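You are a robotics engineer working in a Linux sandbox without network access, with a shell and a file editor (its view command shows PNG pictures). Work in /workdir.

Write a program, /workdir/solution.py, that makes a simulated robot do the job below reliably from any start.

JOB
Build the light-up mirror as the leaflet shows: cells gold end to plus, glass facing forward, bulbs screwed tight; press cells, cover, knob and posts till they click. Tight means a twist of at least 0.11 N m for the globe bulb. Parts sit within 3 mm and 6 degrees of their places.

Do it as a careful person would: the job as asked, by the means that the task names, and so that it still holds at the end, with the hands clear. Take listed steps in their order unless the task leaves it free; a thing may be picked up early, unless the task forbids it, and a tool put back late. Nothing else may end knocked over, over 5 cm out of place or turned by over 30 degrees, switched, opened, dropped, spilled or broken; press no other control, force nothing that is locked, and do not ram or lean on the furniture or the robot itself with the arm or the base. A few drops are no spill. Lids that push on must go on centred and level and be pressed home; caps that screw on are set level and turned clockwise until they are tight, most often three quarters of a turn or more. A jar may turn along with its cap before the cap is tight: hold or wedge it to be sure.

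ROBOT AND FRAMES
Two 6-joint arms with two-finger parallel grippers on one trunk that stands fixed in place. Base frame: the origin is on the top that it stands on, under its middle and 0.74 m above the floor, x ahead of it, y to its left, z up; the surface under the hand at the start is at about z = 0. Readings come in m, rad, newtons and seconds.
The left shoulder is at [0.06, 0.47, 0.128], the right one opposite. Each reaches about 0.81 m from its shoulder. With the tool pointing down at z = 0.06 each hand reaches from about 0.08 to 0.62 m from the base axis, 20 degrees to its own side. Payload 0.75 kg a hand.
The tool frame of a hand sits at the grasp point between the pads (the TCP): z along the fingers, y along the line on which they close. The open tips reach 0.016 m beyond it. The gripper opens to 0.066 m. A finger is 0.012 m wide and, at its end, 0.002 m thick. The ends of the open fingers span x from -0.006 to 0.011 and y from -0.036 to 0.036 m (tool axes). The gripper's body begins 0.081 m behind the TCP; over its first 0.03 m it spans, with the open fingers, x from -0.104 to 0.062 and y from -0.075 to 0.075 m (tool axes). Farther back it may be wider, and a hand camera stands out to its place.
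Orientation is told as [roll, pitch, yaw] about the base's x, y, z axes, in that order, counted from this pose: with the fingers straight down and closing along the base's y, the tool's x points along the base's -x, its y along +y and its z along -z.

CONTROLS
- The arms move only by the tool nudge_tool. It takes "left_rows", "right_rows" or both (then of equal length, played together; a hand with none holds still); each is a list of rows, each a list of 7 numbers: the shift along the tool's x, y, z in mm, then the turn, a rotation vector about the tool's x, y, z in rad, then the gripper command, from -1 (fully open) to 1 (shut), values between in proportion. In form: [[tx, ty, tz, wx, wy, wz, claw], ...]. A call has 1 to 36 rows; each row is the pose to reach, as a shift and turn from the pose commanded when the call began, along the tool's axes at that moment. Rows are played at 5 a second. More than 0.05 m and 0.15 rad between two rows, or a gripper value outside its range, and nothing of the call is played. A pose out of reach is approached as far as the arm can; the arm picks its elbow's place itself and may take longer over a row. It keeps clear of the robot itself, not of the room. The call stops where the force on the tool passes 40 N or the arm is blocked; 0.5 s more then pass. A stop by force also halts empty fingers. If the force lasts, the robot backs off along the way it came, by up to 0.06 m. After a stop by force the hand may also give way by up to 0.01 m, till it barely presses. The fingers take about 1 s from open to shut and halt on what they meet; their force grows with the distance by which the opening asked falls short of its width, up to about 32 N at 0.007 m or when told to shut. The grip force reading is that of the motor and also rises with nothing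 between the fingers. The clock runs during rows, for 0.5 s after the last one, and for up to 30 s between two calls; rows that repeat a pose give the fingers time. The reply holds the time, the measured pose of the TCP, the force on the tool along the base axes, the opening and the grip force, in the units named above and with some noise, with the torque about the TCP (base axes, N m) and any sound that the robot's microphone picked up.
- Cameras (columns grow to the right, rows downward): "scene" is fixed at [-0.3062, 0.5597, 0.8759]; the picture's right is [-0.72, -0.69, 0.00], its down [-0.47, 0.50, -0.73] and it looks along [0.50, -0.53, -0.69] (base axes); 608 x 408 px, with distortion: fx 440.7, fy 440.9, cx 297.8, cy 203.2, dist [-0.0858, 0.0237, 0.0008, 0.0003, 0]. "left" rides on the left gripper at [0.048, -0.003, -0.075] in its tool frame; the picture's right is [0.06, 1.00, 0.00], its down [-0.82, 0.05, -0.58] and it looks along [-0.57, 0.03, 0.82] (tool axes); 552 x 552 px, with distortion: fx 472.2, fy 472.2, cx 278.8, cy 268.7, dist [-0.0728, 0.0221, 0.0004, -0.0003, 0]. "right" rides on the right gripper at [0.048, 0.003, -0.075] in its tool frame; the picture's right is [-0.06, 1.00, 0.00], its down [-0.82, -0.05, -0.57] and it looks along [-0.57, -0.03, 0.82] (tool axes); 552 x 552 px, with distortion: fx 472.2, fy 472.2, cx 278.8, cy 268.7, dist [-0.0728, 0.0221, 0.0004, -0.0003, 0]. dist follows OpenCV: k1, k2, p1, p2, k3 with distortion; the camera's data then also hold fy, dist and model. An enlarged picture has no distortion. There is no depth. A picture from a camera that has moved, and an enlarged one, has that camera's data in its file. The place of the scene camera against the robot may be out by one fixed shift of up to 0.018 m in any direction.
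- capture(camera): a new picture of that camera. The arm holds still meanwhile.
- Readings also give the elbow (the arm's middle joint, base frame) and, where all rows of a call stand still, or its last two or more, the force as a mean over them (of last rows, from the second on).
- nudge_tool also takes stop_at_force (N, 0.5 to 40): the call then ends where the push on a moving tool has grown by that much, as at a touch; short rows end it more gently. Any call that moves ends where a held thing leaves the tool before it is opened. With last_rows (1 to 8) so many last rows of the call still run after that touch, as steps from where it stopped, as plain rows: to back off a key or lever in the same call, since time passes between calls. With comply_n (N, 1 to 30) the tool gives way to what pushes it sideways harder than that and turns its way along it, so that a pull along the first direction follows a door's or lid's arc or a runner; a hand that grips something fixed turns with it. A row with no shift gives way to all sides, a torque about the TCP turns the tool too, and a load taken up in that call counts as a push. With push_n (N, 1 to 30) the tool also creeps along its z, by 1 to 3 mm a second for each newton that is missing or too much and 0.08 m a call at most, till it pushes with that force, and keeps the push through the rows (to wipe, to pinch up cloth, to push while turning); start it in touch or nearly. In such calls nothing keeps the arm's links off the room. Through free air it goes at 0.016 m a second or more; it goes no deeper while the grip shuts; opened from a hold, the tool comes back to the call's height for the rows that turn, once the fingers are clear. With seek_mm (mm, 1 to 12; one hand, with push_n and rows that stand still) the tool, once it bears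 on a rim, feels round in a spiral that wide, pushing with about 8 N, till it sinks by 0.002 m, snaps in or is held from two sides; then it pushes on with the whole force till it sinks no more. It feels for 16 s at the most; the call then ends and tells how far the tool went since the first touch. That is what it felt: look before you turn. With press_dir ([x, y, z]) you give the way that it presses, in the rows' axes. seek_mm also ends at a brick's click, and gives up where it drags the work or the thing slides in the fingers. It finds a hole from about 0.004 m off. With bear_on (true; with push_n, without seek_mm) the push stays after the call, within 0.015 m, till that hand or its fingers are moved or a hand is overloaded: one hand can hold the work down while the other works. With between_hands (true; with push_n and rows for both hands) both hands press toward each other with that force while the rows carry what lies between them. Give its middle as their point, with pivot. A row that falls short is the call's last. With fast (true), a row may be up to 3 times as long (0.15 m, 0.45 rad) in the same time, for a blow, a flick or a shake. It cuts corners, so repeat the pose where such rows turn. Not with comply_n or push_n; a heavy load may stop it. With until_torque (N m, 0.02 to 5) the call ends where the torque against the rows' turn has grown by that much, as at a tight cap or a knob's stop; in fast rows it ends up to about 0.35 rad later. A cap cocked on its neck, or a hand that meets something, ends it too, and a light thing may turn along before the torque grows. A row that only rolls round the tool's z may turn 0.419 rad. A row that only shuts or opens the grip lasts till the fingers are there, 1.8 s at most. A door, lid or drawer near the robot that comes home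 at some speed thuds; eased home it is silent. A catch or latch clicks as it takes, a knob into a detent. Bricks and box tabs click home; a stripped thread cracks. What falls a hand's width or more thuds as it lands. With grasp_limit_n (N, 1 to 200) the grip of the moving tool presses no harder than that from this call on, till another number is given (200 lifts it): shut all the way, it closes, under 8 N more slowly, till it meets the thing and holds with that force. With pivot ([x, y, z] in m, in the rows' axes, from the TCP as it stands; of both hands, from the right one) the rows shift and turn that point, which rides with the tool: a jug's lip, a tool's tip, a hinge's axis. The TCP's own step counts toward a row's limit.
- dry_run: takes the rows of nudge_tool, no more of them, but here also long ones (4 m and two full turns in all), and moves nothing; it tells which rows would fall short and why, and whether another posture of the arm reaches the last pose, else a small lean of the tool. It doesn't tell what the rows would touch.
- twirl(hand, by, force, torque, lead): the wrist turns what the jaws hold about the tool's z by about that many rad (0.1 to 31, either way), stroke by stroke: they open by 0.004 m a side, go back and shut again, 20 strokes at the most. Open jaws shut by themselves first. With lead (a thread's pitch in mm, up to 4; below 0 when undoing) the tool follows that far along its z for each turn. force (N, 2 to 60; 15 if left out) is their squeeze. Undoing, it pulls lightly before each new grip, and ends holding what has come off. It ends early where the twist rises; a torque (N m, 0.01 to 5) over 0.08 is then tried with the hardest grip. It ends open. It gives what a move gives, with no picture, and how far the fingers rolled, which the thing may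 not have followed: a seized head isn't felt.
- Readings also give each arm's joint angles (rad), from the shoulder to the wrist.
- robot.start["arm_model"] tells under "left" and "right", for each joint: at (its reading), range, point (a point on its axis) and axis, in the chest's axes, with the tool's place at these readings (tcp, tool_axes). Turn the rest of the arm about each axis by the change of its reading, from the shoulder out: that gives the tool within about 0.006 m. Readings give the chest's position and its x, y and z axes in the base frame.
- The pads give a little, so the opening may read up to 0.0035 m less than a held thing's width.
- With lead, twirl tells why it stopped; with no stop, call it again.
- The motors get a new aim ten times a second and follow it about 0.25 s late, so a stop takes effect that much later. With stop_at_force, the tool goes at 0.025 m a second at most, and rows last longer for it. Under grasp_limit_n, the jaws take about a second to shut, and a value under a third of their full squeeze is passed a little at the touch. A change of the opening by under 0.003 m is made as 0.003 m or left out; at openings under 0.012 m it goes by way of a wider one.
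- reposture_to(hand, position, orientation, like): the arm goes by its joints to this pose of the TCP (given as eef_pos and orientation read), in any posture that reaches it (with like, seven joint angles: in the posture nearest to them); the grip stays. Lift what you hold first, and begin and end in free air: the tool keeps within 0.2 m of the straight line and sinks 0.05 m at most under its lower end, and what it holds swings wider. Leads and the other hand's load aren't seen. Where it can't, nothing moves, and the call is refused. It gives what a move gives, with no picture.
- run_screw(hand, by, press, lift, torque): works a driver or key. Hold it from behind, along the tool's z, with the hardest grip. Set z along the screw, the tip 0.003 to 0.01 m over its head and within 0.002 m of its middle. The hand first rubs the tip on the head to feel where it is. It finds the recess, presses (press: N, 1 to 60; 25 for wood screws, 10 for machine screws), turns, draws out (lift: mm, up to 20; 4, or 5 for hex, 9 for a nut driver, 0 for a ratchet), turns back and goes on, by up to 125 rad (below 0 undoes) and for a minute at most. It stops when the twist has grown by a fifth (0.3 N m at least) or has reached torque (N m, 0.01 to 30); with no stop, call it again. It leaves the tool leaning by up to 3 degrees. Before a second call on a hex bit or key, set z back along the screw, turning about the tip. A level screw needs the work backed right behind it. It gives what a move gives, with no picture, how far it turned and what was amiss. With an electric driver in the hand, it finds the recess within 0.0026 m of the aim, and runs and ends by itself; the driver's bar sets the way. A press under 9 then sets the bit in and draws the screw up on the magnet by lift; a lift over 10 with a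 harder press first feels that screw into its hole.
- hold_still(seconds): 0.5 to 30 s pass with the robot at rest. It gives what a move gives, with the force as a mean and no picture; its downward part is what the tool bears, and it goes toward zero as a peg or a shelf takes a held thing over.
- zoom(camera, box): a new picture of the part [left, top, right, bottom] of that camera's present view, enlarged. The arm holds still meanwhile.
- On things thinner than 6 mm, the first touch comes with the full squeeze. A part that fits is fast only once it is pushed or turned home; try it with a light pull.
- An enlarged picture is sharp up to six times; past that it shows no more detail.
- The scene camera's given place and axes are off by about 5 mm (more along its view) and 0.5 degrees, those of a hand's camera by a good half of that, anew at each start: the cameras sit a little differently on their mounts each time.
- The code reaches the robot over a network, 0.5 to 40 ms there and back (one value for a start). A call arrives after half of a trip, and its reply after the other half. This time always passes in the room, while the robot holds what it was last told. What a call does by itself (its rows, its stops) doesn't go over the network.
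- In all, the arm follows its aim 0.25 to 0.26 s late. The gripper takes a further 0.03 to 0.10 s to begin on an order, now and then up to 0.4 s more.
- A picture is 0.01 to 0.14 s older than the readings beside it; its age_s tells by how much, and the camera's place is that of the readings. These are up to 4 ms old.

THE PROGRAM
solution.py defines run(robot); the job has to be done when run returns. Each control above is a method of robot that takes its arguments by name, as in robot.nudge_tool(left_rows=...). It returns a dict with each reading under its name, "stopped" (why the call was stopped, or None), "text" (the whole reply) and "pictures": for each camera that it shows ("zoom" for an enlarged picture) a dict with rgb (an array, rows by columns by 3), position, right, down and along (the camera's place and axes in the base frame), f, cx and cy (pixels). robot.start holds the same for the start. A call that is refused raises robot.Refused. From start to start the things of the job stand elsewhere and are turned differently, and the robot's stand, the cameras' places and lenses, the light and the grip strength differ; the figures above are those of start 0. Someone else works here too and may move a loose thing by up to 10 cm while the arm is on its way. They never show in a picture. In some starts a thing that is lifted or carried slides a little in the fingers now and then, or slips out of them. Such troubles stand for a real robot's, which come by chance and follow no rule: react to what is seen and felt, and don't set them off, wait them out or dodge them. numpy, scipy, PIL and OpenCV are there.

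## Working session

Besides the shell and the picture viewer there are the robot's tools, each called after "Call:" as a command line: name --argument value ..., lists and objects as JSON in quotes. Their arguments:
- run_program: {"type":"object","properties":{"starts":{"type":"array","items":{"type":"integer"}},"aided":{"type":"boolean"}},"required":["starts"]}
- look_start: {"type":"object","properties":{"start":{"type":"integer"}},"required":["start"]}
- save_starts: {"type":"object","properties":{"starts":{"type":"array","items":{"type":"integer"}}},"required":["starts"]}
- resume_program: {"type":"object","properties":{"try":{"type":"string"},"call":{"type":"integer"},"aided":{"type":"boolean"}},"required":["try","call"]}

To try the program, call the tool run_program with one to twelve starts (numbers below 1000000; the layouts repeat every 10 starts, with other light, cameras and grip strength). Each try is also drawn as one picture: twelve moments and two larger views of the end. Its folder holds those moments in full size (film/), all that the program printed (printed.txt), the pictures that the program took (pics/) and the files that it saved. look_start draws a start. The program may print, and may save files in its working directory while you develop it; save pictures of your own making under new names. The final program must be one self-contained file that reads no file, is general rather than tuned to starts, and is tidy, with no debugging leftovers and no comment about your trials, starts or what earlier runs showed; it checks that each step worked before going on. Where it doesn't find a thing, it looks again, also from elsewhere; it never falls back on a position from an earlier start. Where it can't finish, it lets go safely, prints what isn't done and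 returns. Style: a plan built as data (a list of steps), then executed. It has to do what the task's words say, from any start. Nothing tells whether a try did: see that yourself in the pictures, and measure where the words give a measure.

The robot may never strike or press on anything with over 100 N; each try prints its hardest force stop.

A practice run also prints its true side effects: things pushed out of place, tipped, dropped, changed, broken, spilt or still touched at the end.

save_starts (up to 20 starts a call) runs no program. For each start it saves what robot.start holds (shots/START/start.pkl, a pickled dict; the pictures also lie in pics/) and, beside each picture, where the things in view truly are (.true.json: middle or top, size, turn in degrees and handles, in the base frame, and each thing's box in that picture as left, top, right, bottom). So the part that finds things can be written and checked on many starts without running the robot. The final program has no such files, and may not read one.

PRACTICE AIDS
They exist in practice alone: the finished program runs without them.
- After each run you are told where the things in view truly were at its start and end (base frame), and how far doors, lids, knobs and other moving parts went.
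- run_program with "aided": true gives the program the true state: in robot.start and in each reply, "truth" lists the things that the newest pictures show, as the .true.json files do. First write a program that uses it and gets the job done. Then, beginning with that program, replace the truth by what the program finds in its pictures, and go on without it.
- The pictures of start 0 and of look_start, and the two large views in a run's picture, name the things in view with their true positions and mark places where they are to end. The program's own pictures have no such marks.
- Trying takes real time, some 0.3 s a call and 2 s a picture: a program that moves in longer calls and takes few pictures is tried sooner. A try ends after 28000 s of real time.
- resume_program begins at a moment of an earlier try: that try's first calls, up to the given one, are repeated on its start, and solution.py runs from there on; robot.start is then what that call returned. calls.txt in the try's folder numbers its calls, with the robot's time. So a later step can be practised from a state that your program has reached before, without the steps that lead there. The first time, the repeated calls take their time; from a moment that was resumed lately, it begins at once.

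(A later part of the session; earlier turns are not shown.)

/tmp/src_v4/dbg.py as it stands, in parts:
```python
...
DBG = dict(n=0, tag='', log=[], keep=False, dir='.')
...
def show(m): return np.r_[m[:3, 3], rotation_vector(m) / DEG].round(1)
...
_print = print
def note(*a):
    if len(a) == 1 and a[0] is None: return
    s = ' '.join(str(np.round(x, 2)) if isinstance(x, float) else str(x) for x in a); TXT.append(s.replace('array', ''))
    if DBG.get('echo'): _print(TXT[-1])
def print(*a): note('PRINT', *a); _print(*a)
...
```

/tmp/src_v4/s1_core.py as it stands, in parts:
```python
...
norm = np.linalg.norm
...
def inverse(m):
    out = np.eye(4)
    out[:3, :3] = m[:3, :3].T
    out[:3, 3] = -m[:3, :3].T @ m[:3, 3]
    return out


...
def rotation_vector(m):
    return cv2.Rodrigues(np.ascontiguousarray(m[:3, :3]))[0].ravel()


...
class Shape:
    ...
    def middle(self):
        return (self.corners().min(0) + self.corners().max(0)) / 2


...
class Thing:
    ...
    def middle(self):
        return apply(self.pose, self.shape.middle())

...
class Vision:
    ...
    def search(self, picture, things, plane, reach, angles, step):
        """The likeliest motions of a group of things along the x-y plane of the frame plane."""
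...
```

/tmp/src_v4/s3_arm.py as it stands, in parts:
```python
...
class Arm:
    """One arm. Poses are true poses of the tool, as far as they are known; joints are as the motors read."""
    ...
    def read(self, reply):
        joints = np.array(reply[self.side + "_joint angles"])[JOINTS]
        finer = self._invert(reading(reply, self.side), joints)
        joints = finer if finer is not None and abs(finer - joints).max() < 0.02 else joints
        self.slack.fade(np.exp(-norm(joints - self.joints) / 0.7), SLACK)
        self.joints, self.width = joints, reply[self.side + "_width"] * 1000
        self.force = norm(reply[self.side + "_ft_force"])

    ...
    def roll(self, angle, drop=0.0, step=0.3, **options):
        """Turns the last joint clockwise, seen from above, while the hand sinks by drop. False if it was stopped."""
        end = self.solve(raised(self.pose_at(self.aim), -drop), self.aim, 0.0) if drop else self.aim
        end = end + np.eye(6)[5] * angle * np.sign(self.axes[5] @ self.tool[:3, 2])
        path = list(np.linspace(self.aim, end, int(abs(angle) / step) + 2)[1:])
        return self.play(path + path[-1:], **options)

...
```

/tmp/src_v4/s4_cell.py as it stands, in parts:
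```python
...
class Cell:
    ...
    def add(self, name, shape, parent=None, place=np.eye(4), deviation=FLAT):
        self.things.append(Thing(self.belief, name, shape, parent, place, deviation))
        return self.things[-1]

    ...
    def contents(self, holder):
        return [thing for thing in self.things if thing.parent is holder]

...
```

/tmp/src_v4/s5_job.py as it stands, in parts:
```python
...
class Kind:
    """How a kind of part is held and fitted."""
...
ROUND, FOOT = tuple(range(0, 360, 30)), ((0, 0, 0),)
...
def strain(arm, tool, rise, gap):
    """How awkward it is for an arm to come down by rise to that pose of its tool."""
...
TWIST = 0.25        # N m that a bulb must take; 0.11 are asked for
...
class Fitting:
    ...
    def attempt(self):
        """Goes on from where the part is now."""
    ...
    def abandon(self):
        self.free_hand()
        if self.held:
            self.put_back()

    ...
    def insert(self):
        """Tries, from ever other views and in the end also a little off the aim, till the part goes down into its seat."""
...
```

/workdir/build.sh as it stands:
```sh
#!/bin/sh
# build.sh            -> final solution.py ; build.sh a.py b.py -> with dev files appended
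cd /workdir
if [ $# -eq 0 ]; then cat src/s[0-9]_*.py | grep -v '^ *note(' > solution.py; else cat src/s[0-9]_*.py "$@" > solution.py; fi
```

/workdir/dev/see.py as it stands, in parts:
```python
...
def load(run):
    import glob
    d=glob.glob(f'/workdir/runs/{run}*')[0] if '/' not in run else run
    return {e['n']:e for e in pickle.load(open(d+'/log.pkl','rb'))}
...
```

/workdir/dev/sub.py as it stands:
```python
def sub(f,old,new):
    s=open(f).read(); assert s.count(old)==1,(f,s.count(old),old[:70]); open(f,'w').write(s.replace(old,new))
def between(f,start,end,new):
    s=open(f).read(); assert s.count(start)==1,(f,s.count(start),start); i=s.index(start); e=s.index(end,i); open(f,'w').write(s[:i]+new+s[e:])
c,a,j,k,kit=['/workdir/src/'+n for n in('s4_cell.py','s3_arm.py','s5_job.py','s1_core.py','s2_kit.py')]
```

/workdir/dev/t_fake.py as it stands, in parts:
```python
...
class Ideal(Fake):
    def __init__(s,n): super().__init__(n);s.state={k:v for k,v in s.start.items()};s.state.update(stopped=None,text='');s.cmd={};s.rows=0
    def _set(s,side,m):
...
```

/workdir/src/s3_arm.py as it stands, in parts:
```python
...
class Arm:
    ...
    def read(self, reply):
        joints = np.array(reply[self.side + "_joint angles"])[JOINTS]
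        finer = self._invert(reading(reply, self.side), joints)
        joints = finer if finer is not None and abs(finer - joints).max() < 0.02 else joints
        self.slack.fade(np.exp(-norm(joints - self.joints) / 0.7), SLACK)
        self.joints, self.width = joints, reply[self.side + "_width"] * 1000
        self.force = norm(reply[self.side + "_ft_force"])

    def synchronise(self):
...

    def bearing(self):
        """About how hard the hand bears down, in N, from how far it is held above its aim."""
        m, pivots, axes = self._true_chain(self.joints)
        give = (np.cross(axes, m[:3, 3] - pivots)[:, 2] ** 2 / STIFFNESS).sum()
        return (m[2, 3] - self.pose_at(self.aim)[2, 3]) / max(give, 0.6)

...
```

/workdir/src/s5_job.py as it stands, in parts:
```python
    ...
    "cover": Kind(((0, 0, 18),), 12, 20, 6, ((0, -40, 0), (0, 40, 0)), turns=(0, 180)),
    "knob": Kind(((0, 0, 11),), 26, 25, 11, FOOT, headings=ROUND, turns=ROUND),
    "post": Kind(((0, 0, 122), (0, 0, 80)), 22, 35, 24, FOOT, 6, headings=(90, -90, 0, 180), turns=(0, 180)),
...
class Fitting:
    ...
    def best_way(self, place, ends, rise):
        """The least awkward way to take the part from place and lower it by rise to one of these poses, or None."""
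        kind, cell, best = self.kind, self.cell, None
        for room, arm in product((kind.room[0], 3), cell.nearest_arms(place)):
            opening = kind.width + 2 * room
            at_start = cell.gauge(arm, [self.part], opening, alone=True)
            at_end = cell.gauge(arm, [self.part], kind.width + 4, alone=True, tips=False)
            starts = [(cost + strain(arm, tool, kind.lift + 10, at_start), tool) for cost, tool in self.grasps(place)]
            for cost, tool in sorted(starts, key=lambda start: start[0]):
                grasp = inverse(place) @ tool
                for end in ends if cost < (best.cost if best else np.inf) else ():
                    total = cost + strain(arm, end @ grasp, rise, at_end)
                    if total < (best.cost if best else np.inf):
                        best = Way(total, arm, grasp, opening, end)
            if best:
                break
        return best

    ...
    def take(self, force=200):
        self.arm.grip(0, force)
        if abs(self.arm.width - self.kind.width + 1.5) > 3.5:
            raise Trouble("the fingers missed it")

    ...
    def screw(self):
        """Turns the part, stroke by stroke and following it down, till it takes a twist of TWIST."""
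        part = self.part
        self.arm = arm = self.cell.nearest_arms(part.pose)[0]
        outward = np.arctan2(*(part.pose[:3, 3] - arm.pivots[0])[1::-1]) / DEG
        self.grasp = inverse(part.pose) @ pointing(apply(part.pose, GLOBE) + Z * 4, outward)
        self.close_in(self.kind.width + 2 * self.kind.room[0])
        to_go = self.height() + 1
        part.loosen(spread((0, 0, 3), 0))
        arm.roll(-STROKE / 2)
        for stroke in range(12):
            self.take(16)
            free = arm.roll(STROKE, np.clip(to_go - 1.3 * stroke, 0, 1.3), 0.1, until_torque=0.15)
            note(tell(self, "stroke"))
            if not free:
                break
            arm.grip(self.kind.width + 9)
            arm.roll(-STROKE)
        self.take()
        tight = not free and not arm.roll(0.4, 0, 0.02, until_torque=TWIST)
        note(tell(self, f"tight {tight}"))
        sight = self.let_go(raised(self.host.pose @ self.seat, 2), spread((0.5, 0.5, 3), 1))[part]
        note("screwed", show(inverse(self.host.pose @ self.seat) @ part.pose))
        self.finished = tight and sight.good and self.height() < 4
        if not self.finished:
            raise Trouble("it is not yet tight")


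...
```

```bash
cd /workdir && awk '/^== 12/{f=1} /^== 14/{f=0} f' runs/027_start59/dbg.txt | grep -v steady | cut -c1-190 | head -70
```

```text
== 12 bulb set call 749 1376.9
grasp right 0/0 0.67 51 [   1.2    2.2   41.    90.  -155.9    0. ] [  0.  -31.   23.5   0.    0.    0. ]
  #162 r  bulb t:567/1.00/1.00 bulb:299/1.00/1.00
  #163 r  bulb t:498/1.00/1.00 bulb:345/1.00/0.89
fetch miss [-0.04  0.07  0.71]
at grasp [-0.02  0.28 -0.57]
  #164 r  bulb t:247/1.00/1.00 bulb:416/0.96/1.00
held 29.0 [ 0.1 -0.2 -0.9 -0.2 -0.2  0. ]
  #165 r  plinth:271/0.96/0.83 cover:823/0.95/1.00 bulb:74/0.80/1.00 bulb:411/0.99/0.87 rail:845/0.99/0.88
held 29.0 [-0.1 -0.3 -1.  -0.4  0.1  0. ]
  #166 s  plinth:299/0.98/1.00 bulb t:665/1.00/1.00 bulb:195/0.90/0.89 bulb:190/0.90/0.91 bulb:32/0.96/1.00! bulb:106/0.87/0.98 post:323/0.89/1.00 rail:1262/0.97/0.98
  #167 l  plinth:182/1.00/1.00 bulb t:377/0.92/1.00 bulb:294/0.96/0.94 bulb:184/0.96/1.00 bulb:15/0.79/1.00! post:630/0.97/1.00 rail:1788/0.91/1.00
held 29.0 [-0.2 -0.5 -1.1 -0.3  0.1  0. ]
  #168 l  bulb:234/1.00/1.00 bulb:441/0.97/1.00 rail:1975/0.97/1.00
  #169 l  plinth:159/0.69/1.00 bulb t:616/0.86/1.00 bulb:268/1.00/1.00 bulb:320/1.00/0.91 bulb:232/0.99/0.94 bulb:45/0.87/1.00 post:581/0.96/1.00 mirror:36/0.46/1.00! rail:2222/0.74/1.00
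held 29.0 [-0.  -0.3 -0.8 -0.2 -0.1  0. ]
  #170 l  bulb t:57/1.00/1.00 bulb:382/1.00/0.95 bulb:402/0.99/1.00 post:309/0.95/1.00 rail:2515/0.67/1.00
  #171 l  bulb t:51/0.87/1.00 bulb:501/1.00/0.99 bulb:397/0.91/1.00 post:480/0.98/1.00 rail:2943/0.76/1.00
hover [0.41 0.44 9.75]
  down [-0.08  0.13  4.73] 0.1 []
  down [-0.01  0.23  0.39] 1.26 []
  #172 l  plinth:165/0.80/1.00 bulb t:623/0.70/1.00 bulb:246/1.00/1.00 bulb:318/0.98/0.89 bulb:214/0.96/0.91 bulb:46/0.90/1.00 post:582/0.94/1.00 mirror:39/0.78/1.00! rail:2077/0.73/1.00
held 29.0 [ 0.1 -0.3 -0.8 -0.4 -0.3  0. ]
lowered [0.02 0.11 0.28]
  #173 r  plinth:349/0.97/0.84 frame :120/1.00/1.00 cover:867/0.96/0.94 bulb:248/0.98/0.99 bulb:328/0.98/0.76 bulb:330/0.97/1.00 post:68/1.00/1.00 rail:1381/0.91/0.94
  #174 l  bulb t:58/1.00/1.00 bulb:499/1.00/1.00 bulb:563/0.99/1.00 post:620/0.99/1.00 rail:3020/0.77/1.00
left [-0.2  0.   0.   0.3  0.5 -0. ]
== 13 bulb screw call 800 1460.7
  #175 r  plinth:314/0.96/0.65 frame :261/0.98/1.00 cover:761/0.96/0.93 knob:87/0.89/0.59 bulb:251/0.96/1.00 bulb:290/0.97/0.78 bulb:293/0.99/1.00 rail:1282/0.94/0.86 magnif:130/0.88/0.99
  #176 r  plinth:295/0.97/0.66 frame :125/0.98/1.00 cover:727/0.95/0.82 knob:84/0.87/0.59 bulb:261/0.95/0.97 bulb:334/0.95/0.75 bulb:383/0.89/1.00 rail:1437/0.93/0.93
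fetch miss [0.02 0.2  0.06]
at grasp [-0.02 -0.12 -0.52]
stroke j6 1.36 T 0.07 w 31.2 [-0.3  -0.21  0.46]
stroke j6 1.36 T 0.01 w 31.5 [-0.3  -0.51  0.24]
stroke j6 1.36 T 0.02 w 31.5 [-0.7  -0.62 -0.18]
stroke j6 1.36 T 0.02 w 31.5 [-0.7  -0.72 -0.17]
stroke j6 1.36 T 0.03 w 31.2 [-0.31 -0.92 -1.77]
stroke j6 1.36 T 0.03 w 31.2 [ 0.89 -1.13 -2.78]
stroke j6 1.34 T 0.22 w 31.5 [-0.41 -0.83 -4.17]
   ! 849 nudge_tool {'stopped': 'stopped in row 3 (right hand): the torque grew by the amount asked; the commanded pose is now the measured one'}
stroke j6 -1.36 T -0.19 w 31.5 [-1.39 -0.43 -3.58]
   ! 851 nudge_tool {'stopped': 'stopped in row 11 (right hand): the torque grew by the amount asked; the commanded pose is now the measured one'}
tight True j6 -1.26 T 0.07 w 31.2 [-1.79 -0.03 -3.68]
  #177 r  plinth:1064/0.98/0.61 frame :587/1.00/1.00 cover:370/0.96/0.81 knob:259/0.86/0.38 bulb:243/0.97/0.76 bulb:309/0.99/1.00 post:114/0.91/1.00 rail:1019/0.97/0.95 magnif:210/0.81/1.00
screwed [ 0.1 -0.  -0.3  0.   0.2  0. ]
```

```bash
cd /workdir && python - <<'EOF'
import re,glob,collections
W=collections.defaultdict(set)
for f in sorted(glob.glob('runs/027_start*/dbg.txt')):
    L=open(f).read().split('\n'); out=[]
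    for i,l in enumerate(L):
        if l.startswith('=='): part=l.split()[2]; n=0
        if l.startswith('held'): W[part].add(float(l.split()[1]))
        if l.startswith('stroke'): n+=1; last=l.split(); lastrow=re.search(r'row (\d+)',L[i-1])
        if l.startswith('tight'):
            t=l.split(); row=re.search(r'row (\d+)',L[i-1])
            out.append(f"{n}:{last[2]}/{last[4]}>r{row and row.group(1)} {t[3]}/{t[5]}")
    print(f[14:16],' | '.join(out))
for k,v in W.items(): print(k,min(v),max(v))
EOF
grep -h "narrow\|PRINT\|acquire" runs/027_start5*/dbg.txt | grep -v "acquire [pbf][lur]\|built" | cut -c1-120 | sed 's/^ *#[0-9]* //' | awk '{print $1,$2,$3}' | sort | uniq -c
```

```text
50 7:-0.69/-0.05>r4 -0.69/0.01 | 7:-0.57/-0.14>r10 -0.67/0.02 | 7:0.57/-0.09>r10 0.67/0.05 | 7:0.51/-0.18>r11 0.62/0.03
51 7:-0.60/-0.18>r10 -0.68/0.06 | 7:-0.56/-0.08>r11 -0.67/0.08 | 7:0.49/-0.17>r12 0.63/0.05 | 7:0.48/-0.25>r11 0.60/0.0
52 7:-0.61/-0.16>r13 -0.75/0.0 | 7:-0.72/-0.07>r5 -0.73/0.07 | 7:0.61/-0.14>r12 0.75/0.04 | 7:0.50/-0.09>r12 0.63/0.07
53 7:-0.58/-0.15>r10 -0.68/0.07 | 7:-0.55/-0.08>r10 -0.65/0.05 | 7:0.41/-0.02>r12 0.56/0.1 | 7:0.51/-0.21>r12 0.63/0.0
54 7:-0.66/-0.15>r11 -0.76/0.04 | 7:-0.65/-0.08>r10 -0.73/0.04 | 7:0.64/-0.14>r7 0.69/-0.01 | 7:0.52/-0.16>r9 0.61/0.03
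55 7:-0.59/-0.15>r9 -0.68/0.01 | 7:-0.57/-0.11>r12 -0.68/0.05 | 7:0.37/-0.13>r12 0.50/0.0 | 7:0.49/-0.09>r10 0.59/0.01
56 7:-0.72/-0.05>r4 -0.72/0.11 | 7:-0.68/-0.04>r5 -0.69/0.07 | 7:0.46/-0.07>r11 0.58/0.07 | 7:0.53/-0.22>r12 0.65/0.0
57 7:-0.56/-0.22>r12 -0.68/0.02 | 7:-0.55/-0.08>r12 -0.68/0.03 | 7:0.53/-0.12>r10 0.65/0.06 | 7:0.54/-0.17>r11 0.64/0.0
58 7:-0.56/-0.12>r12 -0.68/0.02 | 7:-0.62/-0.05>r8 -0.69/0.07 | 7:0.47/-0.15>r13 0.62/0.05 | 7:0.40/-0.15>r11 0.51/0.03
59 7:-0.73/-0.04>r4 -0.73/0.12 | 7:-0.58/-0.1>r10 -0.68/0.08 | 8:-1.36/-0.19>r11 -1.26/0.07 | 7:0.45/-0.2>r13 0.60/0.03
cell 16.4 16.6
cover 10.7 10.9
knob 24.8 25.0
post 18.9 19.0
mirror 4.9 5.1
rail 31.7 31.9
bulb 28.2 29.6
magnifier 51.0 51.7
      2 PRINT magnifier: the
     10 narrow way 15
      1 r acquire mirror
      5 r acquire rail
```

```bash
cd /workdir && export OMP_NUM_THREADS=1 OPENBLAS_NUM_THREADS=1 && cat > /tmp/e.py <<'EOF'
import sys; sys.path.insert(0,'dev')
from sub import *
sub(j,"        if abs(self.arm.width - self.kind.width + 1.5) > 3.5:\n","        if not 0.8 * self.kind.width - 1 < self.arm.width < self.kind.width + 2.5:\n")
sub(j,'"knob": Kind(((0, 0, 11),), 26, 25, 11, FOOT, headings=ROUND, turns=ROUND),','"knob": Kind(((0, 0, 11),), 26, 25, 11, FOOT, headings=ROUND),')
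sub(j,'''        """The least awkward way to take the part from place and lower it by rise to one of these poses, or None."""''',
'''        """The least awkward way to take the part from place and lower it by rise to one of these poses, or None.
        The more a pose is turned from the first, the more it costs."""''')
sub(j,"                    total = cost + strain(arm, end @ grasp, rise, at_end)\n",
"                    total = cost + strain(arm, end @ grasp, rise, at_end) + 0.6 * norm(rotation_vector(inverse(end) @ ends[0]))\n")
sub(j,"        tight = not free and not arm.roll(0.4, 0, 0.02, until_torque=TWIST)\n","        tight = not free and arm.twist(TWIST)\n")
sub(a,"        self.force = norm(reply[self.side + \"_ft_force\"])\n","        self.force, self.torque = norm(reply[self.side + \"_ft_force\"]), reply[self.side + \"_wrist_torque\"][2]\n")
sub(a,"    def bearing(self):\n",'''    def twist(self, torque):
        """Turns on, bit by bit, till the hand bears that torque at rest, and relaxes. Tells whether it got there."""
        for _ in range(30):
            self.roll(0.012)
            note("twist", self.joints[5], self.torque)
            if reached := self.torque > torque:
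                break
        self.roll(-0.8 * abs(self.aim[5] - self.joints[5]))
        return reached

    def bearing(self):
''')
EOF
python /tmp/e.py && cat > src/drop.py <<'EOF'


# practice only: lets parts fall on the way, to try the recovery
TRIES = 4
DROPS = {}
def plan_drops(robot):
    seed = int(abs(robot.start['left_eef_pos'][0] * 1e4 + robot.start['pictures']['scene']['position'][0] * 1e6)) + SALT
    g = DBG['rng'] = np.random.default_rng(seed)
    for group in GROUPS: DROPS[int(g.choice(group))] = g.uniform(0.1, 0.95)
SALT, GROUPS = 0, [(0, 1), (2, 3), (4, 5, 7, 8, 10, 12, 14, 8, 10), (12, 14, 16, 16)]
_play = Arm.play
def play_(self, path, leads=None, **options):
    k = int(''.join(c for c in DBG['tag'] if c.isdigit()) or -1)
    if k in DROPS and self.cell.contents(self) and traceback.extract_stack()[-2].name == 'travel':
        n = max(1, int(len(path) * DROPS.pop(k))); robot = self.cell.robot; part = self.cell.contents(self)[0]
        real = robot.nudge_tool
        def fake(**kw):
            rows = kw[self.side + '_rows']; m = min(n, len(rows))
            rows = [r[:6] + [1 - min(66, self.width + 12) / 33 if i >= m - 1 else r[6]] for i, r in enumerate(rows[:m + 2])]
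            real(**{self.side + '_rows': rows})
            r = real(**{self.side + '_rows': [[0] * 6 + [1]] * 5})
            return dict(r, stopped='let fall')
        robot.__dict__['nudge_tool'] = fake
        try: _play(self, path)
        finally:
            del robot.__dict__['nudge_tool']
            note('DROP', k, part.name, show(part.pose)); _print('DROP', k, part.name, part.middle.round())
    return _play(self, path, leads, **options)
Arm.play = play_
def work_through(fittings):
    plan_drops(fittings[0].cell.robot); lost = []
    for f in fittings:
        if 'post' in lost and f.part.name in ('mirror', 'rail', 'bulb') or 'rail' in lost and f.part.name == 'bulb': continue
        if f.action == 'screw': continue
        try:
            while not f.done: f.attempt()
        except Trouble as t:
            print('LOST', t); lost.append(f.part.name)
            with suppress(Trouble): f.abandon()
EOF
grep -n "truth" dev/*.py | head; python - <<'EOF'
import json
t=json.load(open('/workdir/shots/12/pics/000_scene.true.json')); t=t if isinstance(t,list) else t['things']
print(t[3]); print(t[9])
EOF
sh build.sh src/dbg.py src/drop.py; timeout 300 python dev/t_fake.py 1 12 2>&1 | cut -c1-300
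```

```text
dev/kin1.py:14:        rows.append(dict(side=sd,tag=l['tag'],cam=pic.pose,M=M,H=i['H'],q=np.array(l['reply'][sd+'_joint angles']),cmd=l['cmd'],reply={k:v for k,v in l['reply'].items() if k not in('truth','text')},score=i['score']))
dev/kin1.py:15:    out[s]=dict(rows=rows,model=L[0]['reply']['arm_model'],start={k:v for k,v in L[0]['reply'].items() if k not in('pictures','truth')});print(s,len(rows))
dev/lib1.py:66:        LOG.append(dict(kind='pic',tag=tag,side=s.side,cam=cam or s.side,cmd=s.cmd.copy(),q=s.q,reply=slim(s.last),truth=o.get('truth'),pic=list(o['pictures'].values())[0]))
dev/moves.py:7:        for t in e['truth'] or []:
dev/tr.py:1:"""tr.py RUN name n.. : truth against belief"""
dev/tr.py:8:    print(n,e['cam'][0],'call',e['call'],[(np.round(np.array(t['centre'])*1000).astype(int).tolist(),t['yaw'],t['tilt']) for t in e['truth'] or [] if nm in t['name'] and 'holder' not in t['name']],
{'name': 'blue cell', 'centre': [0.166, -0.229, 0.031], 'size': [0.065, 0.018, 0.018], 'yaw': -90.0, 'tilt': 10, 'foot_top_z': [0.02, 0.041], 'box': [361, 267, 388, 288]}
{'name': 'globe bulb', 'centre': [0.224, -0.232, 0.035], 'size': [0.033, 0.033, 0.057], 'yaw': -90.0, 'tilt': 0, 'foot_top_z': [0.006, 0.063], 'box': [384, 252, 398, 269]}
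bulb: it is not yet tight
bulb: it is not yet tight
bulb: it is not yet tight
bulb: it is not yet tight
bulb: it is not yet tight
bulb: it is not yet tight
bulb: it is not yet tight
giving up: the bulb cannot be fitted
not done: screw bulb, set bulb, screw bulb, set bulb, screw bulb, set bulb, screw bulb, set magnifier
real 27 pics 0
12 1025.6 ['right 0/0', 'right 0/0', 'right 0/0', 'right 0/0', 'left 18/18', 'left 0/0', 'left 10/10', 'left 0/0', 'right 26/26']
```

```bash
cd /workdir && export OMP_NUM_THREADS=1 OPENBLAS_NUM_THREADS=1 && sed -i "s/s.state.update(stopped=None,text='');/s.state.update(stopped=None,text='',left_wrist_torque=[0,0,.3],right_wrist_torque=[0,0,.3]);/" dev/t_fake.py && timeout 300 python dev/t_fake.py 1 12 2>&1 | cut -c1-300; sh build.sh src/dbg.py src/drop.py
```

```text
the mirror is built
real 36 pics 0
12 901.0 ['right 0/0', 'right 0/0', 'right 0/0', 'right 0/0', 'left 18/18', 'left 0/0', 'left 10/10', 'left 0/0', 'right 26/26', 'right 10/10', 'right 0/0', 'right 0/0', 'left 26/26']
```

```bash
cd /workdir && sed -i "s/if f.action == 'screw': continue/if f.action == 'screw' and f is not fittings[9]: continue/" src/drop.py && sh build.sh src/dbg.py src/drop.py
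```

```text
(no output)
```

Call:
run_program --starts '[50,51,52,53,54,55,56,57]' --aided true

```text
start 50: the program ran to its end; ended at 932 s after 420 calls; force stops 0; side effects: none; picture: runs/028_start50/film.png
truly, at the start (base frame, m): mirror panel middle [0.176, 0.325, 0.066], turned -6.0 degrees; bulb rail middle [0.163, 0.202, 0.04], turned -6.0 degrees; round magnifier middle [0.17, 0.264, 0.055], turned -6.0 degrees; blue cell middle [0.153, -0.197, 0.031], turned -90.0 degrees; blue cell middle [0.153, -0.283, 0.031], turned -90.0 degrees; battery cover middle [0.079, -0.205, 0.033], turned -90.0 degrees; dimmer knob middle [0.079, -0.295, 0.031], turned -90.0 degrees; grooved post middle [0.085, 0.272, 0.084], turned -96.0 degrees; grooved post middle [0.254, 0.255, 0.084], turned -96.0 degrees; globe bulb middle [0.212, -0.2, 0.035], turned -90.0 degrees; globe bulb middle [0.212, -0.28, 0.035], turned -90.0 degrees; globe bulb middle [0.272, -0.2, 0.035], turned -90.0 degrees; globe bulb middle [0.272, -0.28, 0.035], turned -90.0 degrees; frame holder middle [0.17, 0.264, 0.012], turned -96.0 degrees; bulb holder middle [0.167, -0.24, 0.014], turned -90.0 degrees
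truly, at the end (base frame, m): mirror panel middle [0.176, 0.326, 0.066], turned -6.0 degrees; bulb rail middle [0.163, 0.202, 0.04], turned -6.0 degrees; round magnifier middle [0.18, 0.251, 0.028], turned 64.0 degrees; blue cell middle [0.166, 0.061, 0.015], turned -90.0 degrees; blue cell middle [0.134, 0.061, 0.015], turned -90.0 degrees; battery cover middle [0.079, -0.099, 0.025], turned -83.0 degrees; dimmer knob middle [0.146, -0.031, 0.039], turned -90.0 degrees; grooved post middle [0.22, 0.1, 0.084], turned -89.0 degrees; grooved post middle [0.323, 0.2, 0.01], turned -20.0 degrees; globe bulb middle [0.212, -0.2, 0.035], turned -90.0 degrees; globe bulb middle [0.212, -0.28, 0.035], turned -90.0 degrees; globe bulb middle [0.272, -0.2, 0.035], turned -90.0 degrees; globe bulb middle [0.272, -0.28, 0.035], turned -90.0 degrees; frame holder middle [0.169, 0.264, 0.012], turned -96.0 degrees; bulb holder middle [0.167, -0.24, 0.014], turned -90.0 degrees; mirror leaflet middle [0.435, 0.016, 0.133], turned -93.0 degrees
DROP 1 cell [114. -83.  77.]
cell: the right arm was stopped
DROP 2 cover [134. -35. 104.]
cover: the right arm was stopped
cover: no grasp is within reach
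cover: no grasp is within reach
cover: no grasp is within reach
LOST the cover cannot be fitted
DROP 4 post [286.  38. 176.]
post: the left arm was stopped
post: no grasp is within reach
post: no grasp is within reach
post: no grasp is within reach
LOST the post cannot be fitted
DROP 16 magnifier [171. 111. 185.]
magnifier: the left arm was stopped
magnifier: no grasp is within reach
magnifier: no grasp is within reach
magnifier: no grasp is within reach
LOST the magnifier cannot be fitted
not done: press cover, press post, set mirror, set rail, set bulb, screw bulb, set bulb, screw bulb, set bulb, screw bulb, set bulb, screw bulb, set magnifier
real 1534 pics 132

start 51: the program ran to its end; ended at 1794 s after 670 calls; force stops 0; side effects: none; picture: runs/028_start51/film.png
truly, at the start (base frame, m): mirror panel middle [0.161, 0.341, 0.066], turned 13.0 degrees; bulb rail middle [0.189, 0.22, 0.04], turned 13.0 degrees; round magnifier middle [0.175, 0.28, 0.055], turned 13.0 degrees; blue cell middle [0.158, -0.219, 0.031], turned -92.0 degrees; blue cell middle [0.154, -0.305, 0.031], turned -92.0 degrees; battery cover middle [0.083, -0.223, 0.033], turned -92.0 degrees; dimmer knob middle [0.079, -0.313, 0.031], turned -92.0 degrees; grooved post middle [0.092, 0.261, 0.084], turned -77.0 degrees; grooved post middle [0.258, 0.299, 0.084], turned -77.0 degrees; globe bulb middle [0.216, -0.224, 0.035], turned -92.0 degrees; globe bulb middle [0.213, -0.304, 0.035], turned -92.0 degrees; globe bulb middle [0.276, -0.227, 0.035], turned -92.0 degrees; globe bulb middle [0.273, -0.307, 0.035], turned -92.0 degrees; frame holder middle [0.175, 0.28, 0.012], turned -77.0 degrees; bulb holder middle [0.169, -0.262, 0.014], turned -92.0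 degrees
truly, at the end (base frame, m): mirror panel middle [0.221, -0.001, 0.09], turned -90.0 degrees; bulb rail middle [0.273, 0.023, 0.107], turned 7.0 degrees; round magnifier middle [0.172, -0.137, 0.032], turned 168.0 degrees; battery cover middle [0.151, 0.062, 0.035], turned -90.0 degrees; dimmer knob middle [0.113, -0.311, 0.035], turned 36.0 degrees; grooved post middle [0.221, 0.1, 0.084], turned -90.0 degrees; grooved post middle [0.221, -0.1, 0.084], turned -90.0 degrees; globe bulb middle [0.217, -0.224, 0.035], turned -92.0 degrees; globe bulb middle [0.214, -0.304, 0.035], turned -92.0 degrees; globe bulb middle [0.277, -0.226, 0.035], turned -92.0 degrees; globe bulb middle [0.274, -0.306, 0.035], turned -92.0 degrees; frame holder middle [0.175, 0.28, 0.012], turned -77.0 degrees; bulb holder middle [0.171, -0.262, 0.014], turned -92.0 degrees
DROP 0 cell [ 168. -115.   75.]
cell: the right arm was stopped
DROP 3 knob [ 114. -156.   93.]
knob: the right arm was stopped
knob: the right arm was stopped
knob: the right arm was stopped
knob: the right arm was stopped
LOST the knob cannot be fitted
DROP 7 rail [226.  13. 204.]
rail: the left arm was stopped
rail: no grasp is within reach
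rail: no grasp is within reach
rail: no grasp is within reach
LOST the rail cannot be fitted
DROP 16 magnifier [147. -81. 116.]
magnifier: the left arm was stopped
magnifier: no grasp is within reach
magnifier: no grasp is within reach
magnifier: no grasp is within reach
LOST the magnifier cannot be fitted
not done: press knob, set rail, set bulb, screw bulb, set bulb, screw bulb, set bulb, screw bulb, set bulb, screw bulb, set magnifier
real 3201 pics 231

start 52: the program ran to its end; ended at 1780 s after 910 calls; force stops 0; side effects: none; picture: runs/028_start52/film.png
truly, at the start (base frame, m): mirror panel middle [0.184, 0.314, 0.066], turned -6.0 degrees; bulb rail middle [0.171, 0.19, 0.04], turned -6.0 degrees; round magnifier middle [0.177, 0.252, 0.055], turned -6.0 degrees; blue cell middle [0.166, -0.229, 0.031], turned -90.0 degrees; blue cell middle [0.165, -0.315, 0.031], turned -90.0 degrees; battery cover middle [0.091, -0.237, 0.033], turned -90.0 degrees; dimmer knob middle [0.091, -0.327, 0.031], turned -90.0 degrees; grooved post middle [0.093, 0.261, 0.084], turned -96.0 degrees; grooved post middle [0.262, 0.243, 0.084], turned -96.0 degrees; globe bulb middle [0.224, -0.232, 0.035], turned -90.0 degrees; globe bulb middle [0.224, -0.312, 0.035], turned -90.0 degrees; globe bulb middle [0.284, -0.233, 0.035], turned -90.0 degrees; globe bulb middle [0.284, -0.313, 0.035], turned -90.0 degrees; frame holder middle [0.177, 0.252, 0.012], turned -96.0 degrees; bulb holder middle [0.179, -0.272, 0.014], turned -90.0 degrees
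truly, at the end (base frame, m): mirror panel middle [0.222, -0.001, 0.09], turned -90.0 degrees; bulb rail middle [0.222, 0.0, 0.166], turned -90.0 degrees; round magnifier middle [0.147, -0.093, 0.055], turned -90.0 degrees; blue cell middle [0.159, -0.027, 0.039], turned -88.0 degrees; battery cover middle [0.151, 0.061, 0.035], turned -90.0 degrees; dimmer knob middle [0.129, -0.304, 0.035], turned 17.0 degrees; grooved post middle [0.221, 0.099, 0.084], turned -90.0 degrees; grooved post middle [0.222, -0.101, 0.084], turned -90.0 degrees; globe bulb middle [0.222, 0.093, 0.194], turned -90.0 degrees; globe bulb middle [0.222, -0.093, 0.202], turned -176.0 degrees; globe bulb middle [0.222, -0.031, 0.202], turned -90.0 degrees; globe bulb middle [0.062, -0.156, 0.013], turned 33.0 degrees; bulb holder middle [0.177, -0.275, 0.014], turned -91.0 degrees; frame holder middle [0.177, 0.253, 0.012], turned -96.0 degrees
DROP 0 cell [152.  23.  69.]
cell: the right arm was stopped
cell: the fingers missed it
cell: the fingers missed it
cell: the fingers missed it
LOST the cell cannot be fitted
DROP 3 knob [ 122. -139.   95.]
knob: the right arm was stopped
knob: the right arm was stopped
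knob: the right arm was stopped
knob: the right arm was stopped
LOST the knob cannot be fitted
DROP 10 bulb [ 250. -248.  162.]
bulb: the right arm was stopped
bulb: it is not where it was
bulb: no grasp is within reach
bulb: no grasp is within reach
LOST the bulb cannot be fitted
DROP 14 bulb [ 242. -173.  201.]
bulb: the right arm was stopped
not done: press cell, press knob, set bulb, screw bulb, screw bulb, screw bulb
real 2983 pics 242

start 53: the program ran to its end; ended at 1708 s after 907 calls; force stops 0; side effects: none; picture: runs/028_start53/film.png
truly, at the start (base frame, m): mirror panel middle [0.147, 0.311, 0.066], turned 2.0 degrees; bulb rail middle [0.15, 0.187, 0.04], turned 2.0 degrees; round magnifier middle [0.149, 0.249, 0.055], turned 2.0 degrees; blue cell middle [0.163, -0.211, 0.031], turned -96.0 degrees; blue cell middle [0.154, -0.297, 0.031], turned -96.0 degrees; battery cover middle [0.088, -0.212, 0.033], turned -96.0 degrees; dimmer knob middle [0.079, -0.301, 0.031], turned -96.0 degrees; grooved post middle [0.064, 0.246, 0.084], turned -88.0 degrees; grooved post middle [0.234, 0.251, 0.084], turned -88.0 degrees; globe bulb middle [0.221, -0.22, 0.035], turned -96.0 degrees; globe bulb middle [0.212, -0.3, 0.035], turned -96.0 degrees; globe bulb middle [0.28, -0.226, 0.035], turned -96.0 degrees; globe bulb middle [0.272, -0.306, 0.035], turned -96.0 degrees; bulb holder middle [0.172, -0.255, 0.014], turned -96.0 degrees; frame holder middle [0.149, 0.249, 0.012], turned -88.0 degrees; purple pyjama shorts middle [0.21, -0.861, 0.033], its own corners (two of the hem, then the upper outer ends) [[0.159, -0.853, 0.001], [0.166, -0.972, 0.001], [0.274, -0.985, 0.005], [0.3, -0.835, 0.003]], the middle of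 its top edge [0.229, -0.94, 0.001], 18% lying open
truly, at the end (base frame, m): mirror panel middle [0.221, -0.001, 0.09], turned -90.0 degrees; bulb rail middle [0.221, -0.001, 0.166], turned -90.0 degrees; round magnifier middle [0.146, -0.093, 0.055], turned -89.0 degrees; battery cover middle [0.151, 0.062, 0.035], turned 90.0 degrees; dimmer knob middle [0.146, -0.03, 0.039], turned -90.0 degrees; grooved post middle [0.221, 0.1, 0.084], turned -90.0 degrees; grooved post middle [0.221, -0.1, 0.084], turned -90.0 degrees; globe bulb middle [0.144, -0.321, 0.035], turned -126.0 degrees; globe bulb middle [0.221, 0.03, 0.202], turned -88.0 degrees; globe bulb middle [0.231, 0.097, 0.192], turned 94.0 degrees; globe bulb middle [0.221, -0.094, 0.202], turned -90.0 degrees; bulb holder middle [0.169, -0.258, 0.014], turned -97.0 degrees; frame holder middle [0.148, 0.251, 0.012], turned -88.0 degrees
DROP 1 cell [ 141. -171.   76.]
cell: the right arm was stopped
DROP 2 cover [ 104. -135.   81.]
cover: the right arm was stopped
DROP 8 bulb [ 220. -223.  212.]
bulb: the right arm was stopped
bulb: it is not as it was
bulb: it is not in its socket
bulb: it is not in its socket
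bulb: it is not in its socket
LOST the bulb cannot be fitted
bulb: it is not as it was
bulb: no grasp is within reach
bulb: no grasp is within reach
bulb: no grasp is within reach
LOST the bulb cannot be fitted
not done: set bulb, screw bulb, screw bulb, set bulb, screw bulb, screw bulb
real 2864 pics 268

start 54: the program ran to its end; ended at 1807 s after 897 calls; force stops 0; side effects: mirror bulb2 on the floor; picture: runs/028_start54/film.png
truly, at the start (base frame, m): mirror panel middle [0.146, 0.301, 0.066], turned -4.0 degrees; bulb rail middle [0.137, 0.177, 0.04], turned -4.0 degrees; round magnifier middle [0.141, 0.239, 0.055], turned -4.0 degrees; blue cell middle [0.169, -0.218, 0.031], turned -95.0 degrees; blue cell middle [0.162, -0.303, 0.031], turned -95.0 degrees; battery cover middle [0.094, -0.219, 0.033], turned -95.0 degrees; dimmer knob middle [0.087, -0.309, 0.031], turned -95.0 degrees; grooved post middle [0.057, 0.245, 0.084], turned -94.0 degrees; grooved post middle [0.226, 0.233, 0.084], turned -94.0 degrees; globe bulb middle [0.227, -0.225, 0.035], turned -95.0 degrees; globe bulb middle [0.22, -0.305, 0.035], turned -95.0 degrees; globe bulb middle [0.287, -0.23, 0.035], turned -95.0 degrees; globe bulb middle [0.28, -0.31, 0.035], turned -95.0 degrees; bulb holder middle [0.179, -0.262, 0.014], turned -95.0 degrees; frame holder middle [0.141, 0.239, 0.012], turned -94.0 degrees; mirror leaflet middle [0.435, -0.001, 0.133], turned -90.0 degrees
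truly, at the end (base frame, m): mirror panel middle [0.221, -0.002, 0.09], turned -90.0 degrees; bulb rail middle [0.221, 0.0, 0.166], turned -89.0 degrees; round magnifier middle [0.118, -0.169, 0.027], turned -21.0 degrees; blue cell middle [0.185, -0.044, 0.039], turned -105.0 degrees; battery cover middle [0.151, 0.06, 0.035], turned -90.0 degrees; dimmer knob middle [0.108, -0.306, 0.035], turned -151.0 degrees; grooved post middle [0.22, 0.099, 0.084], turned -89.0 degrees; grooved post middle [0.222, -0.101, 0.084], turned -90.0 degrees; globe bulb middle [0.22, 0.093, 0.194], turned -85.0 degrees; globe bulb middle [0.221, 0.031, 0.202], turned -89.0 degrees; globe bulb middle [-0.349, 0.951, -0.727], turned -120.0 degrees; globe bulb middle [0.223, -0.093, 0.202], turned -89.0 degrees; bulb holder middle [0.176, -0.265, 0.014], turned -96.0 degrees; frame holder middle [0.141, 0.24, 0.012], turned -94.0 degrees
DROP 0 cell [159.  14.  75.]
cell: the right arm was stopped
cell: the fingers missed it
cell: the fingers missed it
cell: the fingers missed it
LOST the cell cannot be fitted
DROP 3 knob [136. -80.  83.]
knob: the right arm was stopped
knob: the right arm was stopped
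knob: the right arm was stopped
knob: the right arm was stopped
LOST the knob cannot be fitted
DROP 12 bulb [220. -36. 234.]
bulb: the right arm was stopped
bulb: no grasp is within reach
bulb: no grasp is within reach
bulb: no grasp is within reach
LOST the bulb cannot be fitted
DROP 16 magnifier [115. -46. 227.]
magnifier: the left arm was stopped
magnifier: no grasp is within reach
magnifier: no grasp is within reach
magnifier: no grasp is within reach
LOST the magnifier cannot be fitted
not done: press cell, press knob, screw bulb, set bulb, screw bulb, screw bulb, set magnifier
real 3160 pics 252

start 55: the program ran to its end; ended at 1806 s after 749 calls; force stops 0; side effects: none; picture: runs/028_start55/film.png
truly, at the start (base frame, m): mirror panel middle [0.155, 0.338, 0.066], turned 16.0 degrees; bulb rail middle [0.189, 0.219, 0.04], turned 16.0 degrees; round magnifier middle [0.172, 0.278, 0.055], turned 16.0 degrees; blue cell middle [0.16, -0.224, 0.031], turned -86.0 degrees; blue cell middle [0.166, -0.31, 0.031], turned -86.0 degrees; battery cover middle [0.086, -0.238, 0.033], turned -86.0 degrees; dimmer knob middle [0.093, -0.327, 0.031], turned -86.0 degrees; grooved post middle [0.09, 0.255, 0.084], turned -74.0 degrees; grooved post middle [0.254, 0.302, 0.084], turned -74.0 degrees; globe bulb middle [0.219, -0.222, 0.035], turned -86.0 degrees; globe bulb middle [0.225, -0.302, 0.035], turned -86.0 degrees; globe bulb middle [0.278, -0.218, 0.035], turned -86.0 degrees; globe bulb middle [0.284, -0.298, 0.035], turned -86.0 degrees; mirror leaflet middle [0.439, -0.005, 0.133], turned -90.0 degrees; mirror plinth middle [0.176, 0.0, 0.021], turned -90.0 degrees; frame holder middle [0.172, 0.278, 0.012], turned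 -74.0 degrees
truly, at the end (base frame, m): mirror panel middle [0.221, -0.001, 0.09], turned -90.0 degrees; bulb rail middle [0.221, 0.001, 0.166], turned -90.0 degrees; round magnifier middle [0.248, 0.165, 0.004], turned -99.0 degrees; blue cell middle [0.167, 0.062, 0.015], turned -90.0 degrees; blue cell middle [0.135, 0.062, 0.022], turned -95.0 degrees; battery cover middle [0.082, -0.24, 0.033], turned -87.0 degrees; dimmer knob middle [0.103, -0.263, 0.04], turned -88.0 degrees; grooved post middle [0.221, 0.1, 0.084], turned -90.0 degrees; grooved post middle [0.221, -0.1, 0.084], turned -90.0 degrees; globe bulb middle [0.221, 0.094, 0.194], turned -91.0 degrees; globe bulb middle [0.144, 0.043, 0.04], turned 35.0 degrees; globe bulb middle [0.221, -0.03, 0.202], turned -90.0 degrees; globe bulb middle [0.221, -0.092, 0.202], turned -89.0 degrees; frame holder middle [0.171, 0.28, 0.012], turned -74.0 degrees; bulb holder middle [0.172, -0.271, 0.014], turned -87.0 degrees
DROP 1 cell [128.  63.  59.]
cell: the right arm was stopped
cell: it is not as it was
cell: it is not as it was
cell: it is not as it was
LOST the cell cannot be fitted
cover: no grasp is within reach
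cover: no grasp is within reach
cover: no grasp is within reach
cover: no grasp is within reach
LOST the cover cannot be fitted
DROP 3 knob [ 119. -188.   97.]
knob: the right arm was stopped
knob: no grasp is within reach
knob: no grasp is within reach
knob: no grasp is within reach
LOST the knob cannot be fitted
DROP 10 bulb [220.  32. 231.]
bulb: the right arm was stopped
bulb: no grasp is within reach
bulb: no grasp is within reach
bulb: no grasp is within reach
LOST the bulb cannot be fitted
DROP 16 magnifier [ 60. 267. 362.]
magnifier: the left arm was stopped
magnifier: no grasp is within reach
magnifier: no grasp is within reach
magnifier: no grasp is within reach
LOST the magnifier cannot be fitted
not done: press cell, press cover, press knob, set bulb, screw bulb, screw bulb, screw bulb, set magnifier
real 2984 pics 294

start 56: the program ran to its end; ended at 1966 s after 1039 calls; force stops 0; side effects: none; picture: runs/028_start56/film.png
truly, at the start (base frame, m): mirror panel middle [0.148, 0.334, 0.066], turned 20.0 degrees; bulb rail middle [0.189, 0.217, 0.04], turned 20.0 degrees; round magnifier middle [0.168, 0.275, 0.055], turned 20.0 degrees; blue cell middle [0.168, -0.198, 0.031], turned -94.0 degrees; blue cell middle [0.162, -0.284, 0.031], turned -94.0 degrees; battery cover middle [0.093, -0.201, 0.033], turned -94.0 degrees; dimmer knob middle [0.087, -0.291, 0.031], turned -94.0 degrees; grooved post middle [0.088, 0.247, 0.084], turned -70.0 degrees; grooved post middle [0.248, 0.304, 0.084], turned -70.0 degrees; globe bulb middle [0.226, -0.205, 0.035], turned -94.0 degrees; globe bulb middle [0.22, -0.285, 0.035], turned -94.0 degrees; globe bulb middle [0.286, -0.209, 0.035], turned -94.0 degrees; globe bulb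 middle [0.28, -0.289, 0.035], turned -94.0 degrees; bulb holder middle [0.178, -0.242, 0.014], turned -94.0 degrees; frame holder middle [0.168, 0.275, 0.012], turned -70.0 degrees; mirror leaflet middle [0.446, 0.006, 0.133], turned -90.0 degrees
truly, at the end (base frame, m): mirror panel middle [0.22, -0.003, 0.09], turned -89.0 degrees; bulb rail middle [0.22, -0.002, 0.166], turned -90.0 degrees; round magnifier middle [0.184, -0.062, 0.034], turned 179.0 degrees; battery cover middle [0.15, 0.06, 0.035], turned 90.0 degrees; dimmer knob middle [0.145, -0.032, 0.039], turned -90.0 degrees; grooved post middle [0.22, 0.098, 0.084], turned -90.0 degrees; grooved post middle [0.221, -0.102, 0.084], turned -90.0 degrees; globe bulb middle [0.22, 0.091, 0.194], turned -87.0 degrees; globe bulb middle [0.22, 0.029, 0.202], turned -90.0 degrees; globe bulb middle [0.221, -0.033, 0.202], turned -89.0 degrees; globe bulb middle [0.221, -0.095, 0.202], turned 163.0 degrees; frame holder middle [0.167, 0.278, 0.012], turned -70.0 degrees; bulb holder middle [0.174, -0.246, 0.014], turned -95.0 degrees; mirror leaflet middle [0.446, 0.006, 0.133], turned -90.0 degrees
DROP 1 cell [120. -33.  79.]
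cell: the right arm was stopped
DROP 2 cover [150.  63.  64.]
cover: the right arm was stopped
cover: it is not where it was
DROP 14 bulb [ 260. -196.  158.]
bulb: the right arm was stopped
DROP 16 magnifier [137. -22. 183.]
magnifier: the left arm was stopped
magnifier: it did not stay in its seat
magnifier: no grasp is within reach
magnifier: no grasp is within reach
LOST the magnifier cannot be fitted
not done: screw bulb, screw bulb, screw bulb, set magnifier
real 3242 pics 269

start 57: the program ran to its end; ended at 1683 s after 922 calls; force stops 0; side effects: none; picture: runs/028_start57/film.png
truly, at the start (base frame, m): mirror panel middle [0.17, 0.326, 0.066], turned 4.0 degrees; bulb rail middle [0.18, 0.202, 0.04], turned 4.0 degrees; round magnifier middle [0.175, 0.264, 0.055], turned 4.0 degrees; blue cell middle [0.165, -0.209, 0.031], turned -96.0 degrees; blue cell middle [0.156, -0.295, 0.031], turned -96.0 degrees; battery cover middle [0.09, -0.21, 0.033], turned -96.0 degrees; dimmer knob middle [0.081, -0.299, 0.031], turned -96.0 degrees; grooved post middle [0.09, 0.257, 0.084], turned -86.0 degrees; grooved post middle [0.26, 0.27, 0.084], turned -86.0 degrees; globe bulb middle [0.223, -0.218, 0.035], turned -96.0 degrees; globe bulb middle [0.215, -0.298, 0.035], turned -96.0 degrees; globe bulb middle [0.283, -0.225, 0.035], turned -96.0 degrees; globe bulb middle [0.274, -0.304, 0.035], turned -96.0 degrees; mirror leaflet middle [0.443, 0.014, 0.133], turned -88.0 degrees; mirror plinth middle [0.176, 0.0, 0.021], turned -90.0 degrees; bulb holder middle [0.174, -0.254, 0.014], turned -96.0 degrees
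truly, at the end (base frame, m): mirror panel middle [0.22, -0.001, 0.09], turned -90.0 degrees; bulb rail middle [0.22, 0.0, 0.166], turned -90.0 degrees; round magnifier middle [0.145, -0.093, 0.055], turned -89.0 degrees; battery cover middle [0.15, 0.061, 0.035], turned -90.0 degrees; dimmer knob middle [0.145, -0.031, 0.039], turned -92.0 degrees; grooved post middle [0.22, 0.099, 0.084], turned -90.0 degrees; grooved post middle [0.221, -0.101, 0.084], turned -90.0 degrees; globe bulb middle [0.22, 0.093, 0.194], turned -91.0 degrees; globe bulb middle [0.17, -0.103, 0.043], turned -117.0 degrees; globe bulb middle [0.22, -0.031, 0.202], turned -90.0 degrees; globe bulb middle [0.226, -0.083, 0.193], turned 162.0 degrees; frame holder middle [0.174, 0.267, 0.012], turned -85.0 degrees; bulb holder middle [0.169, -0.257, 0.014], turned -97.0 degrees; mirror leaflet middle [0.443, 0.014, 0.133], turned -88.0 degrees
DROP 0 cell [ 175. -132.   71.]
cell: the right arm was stopped
DROP 2 cover [138.  22.  97.]
cover: the right arm was stopped
DROP 10 bulb [187. -63. 256.]
bulb: the right arm was stopped
bulb: no grasp is within reach
bulb: no grasp is within reach
bulb: it is not as it was
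LOST the bulb cannot be fitted
DROP 14 bulb [ 268. -251.  118.]
bulb: the right arm was stopped
not done: set bulb, screw bulb, screw bulb, screw bulb
real 2810 pics 220
```

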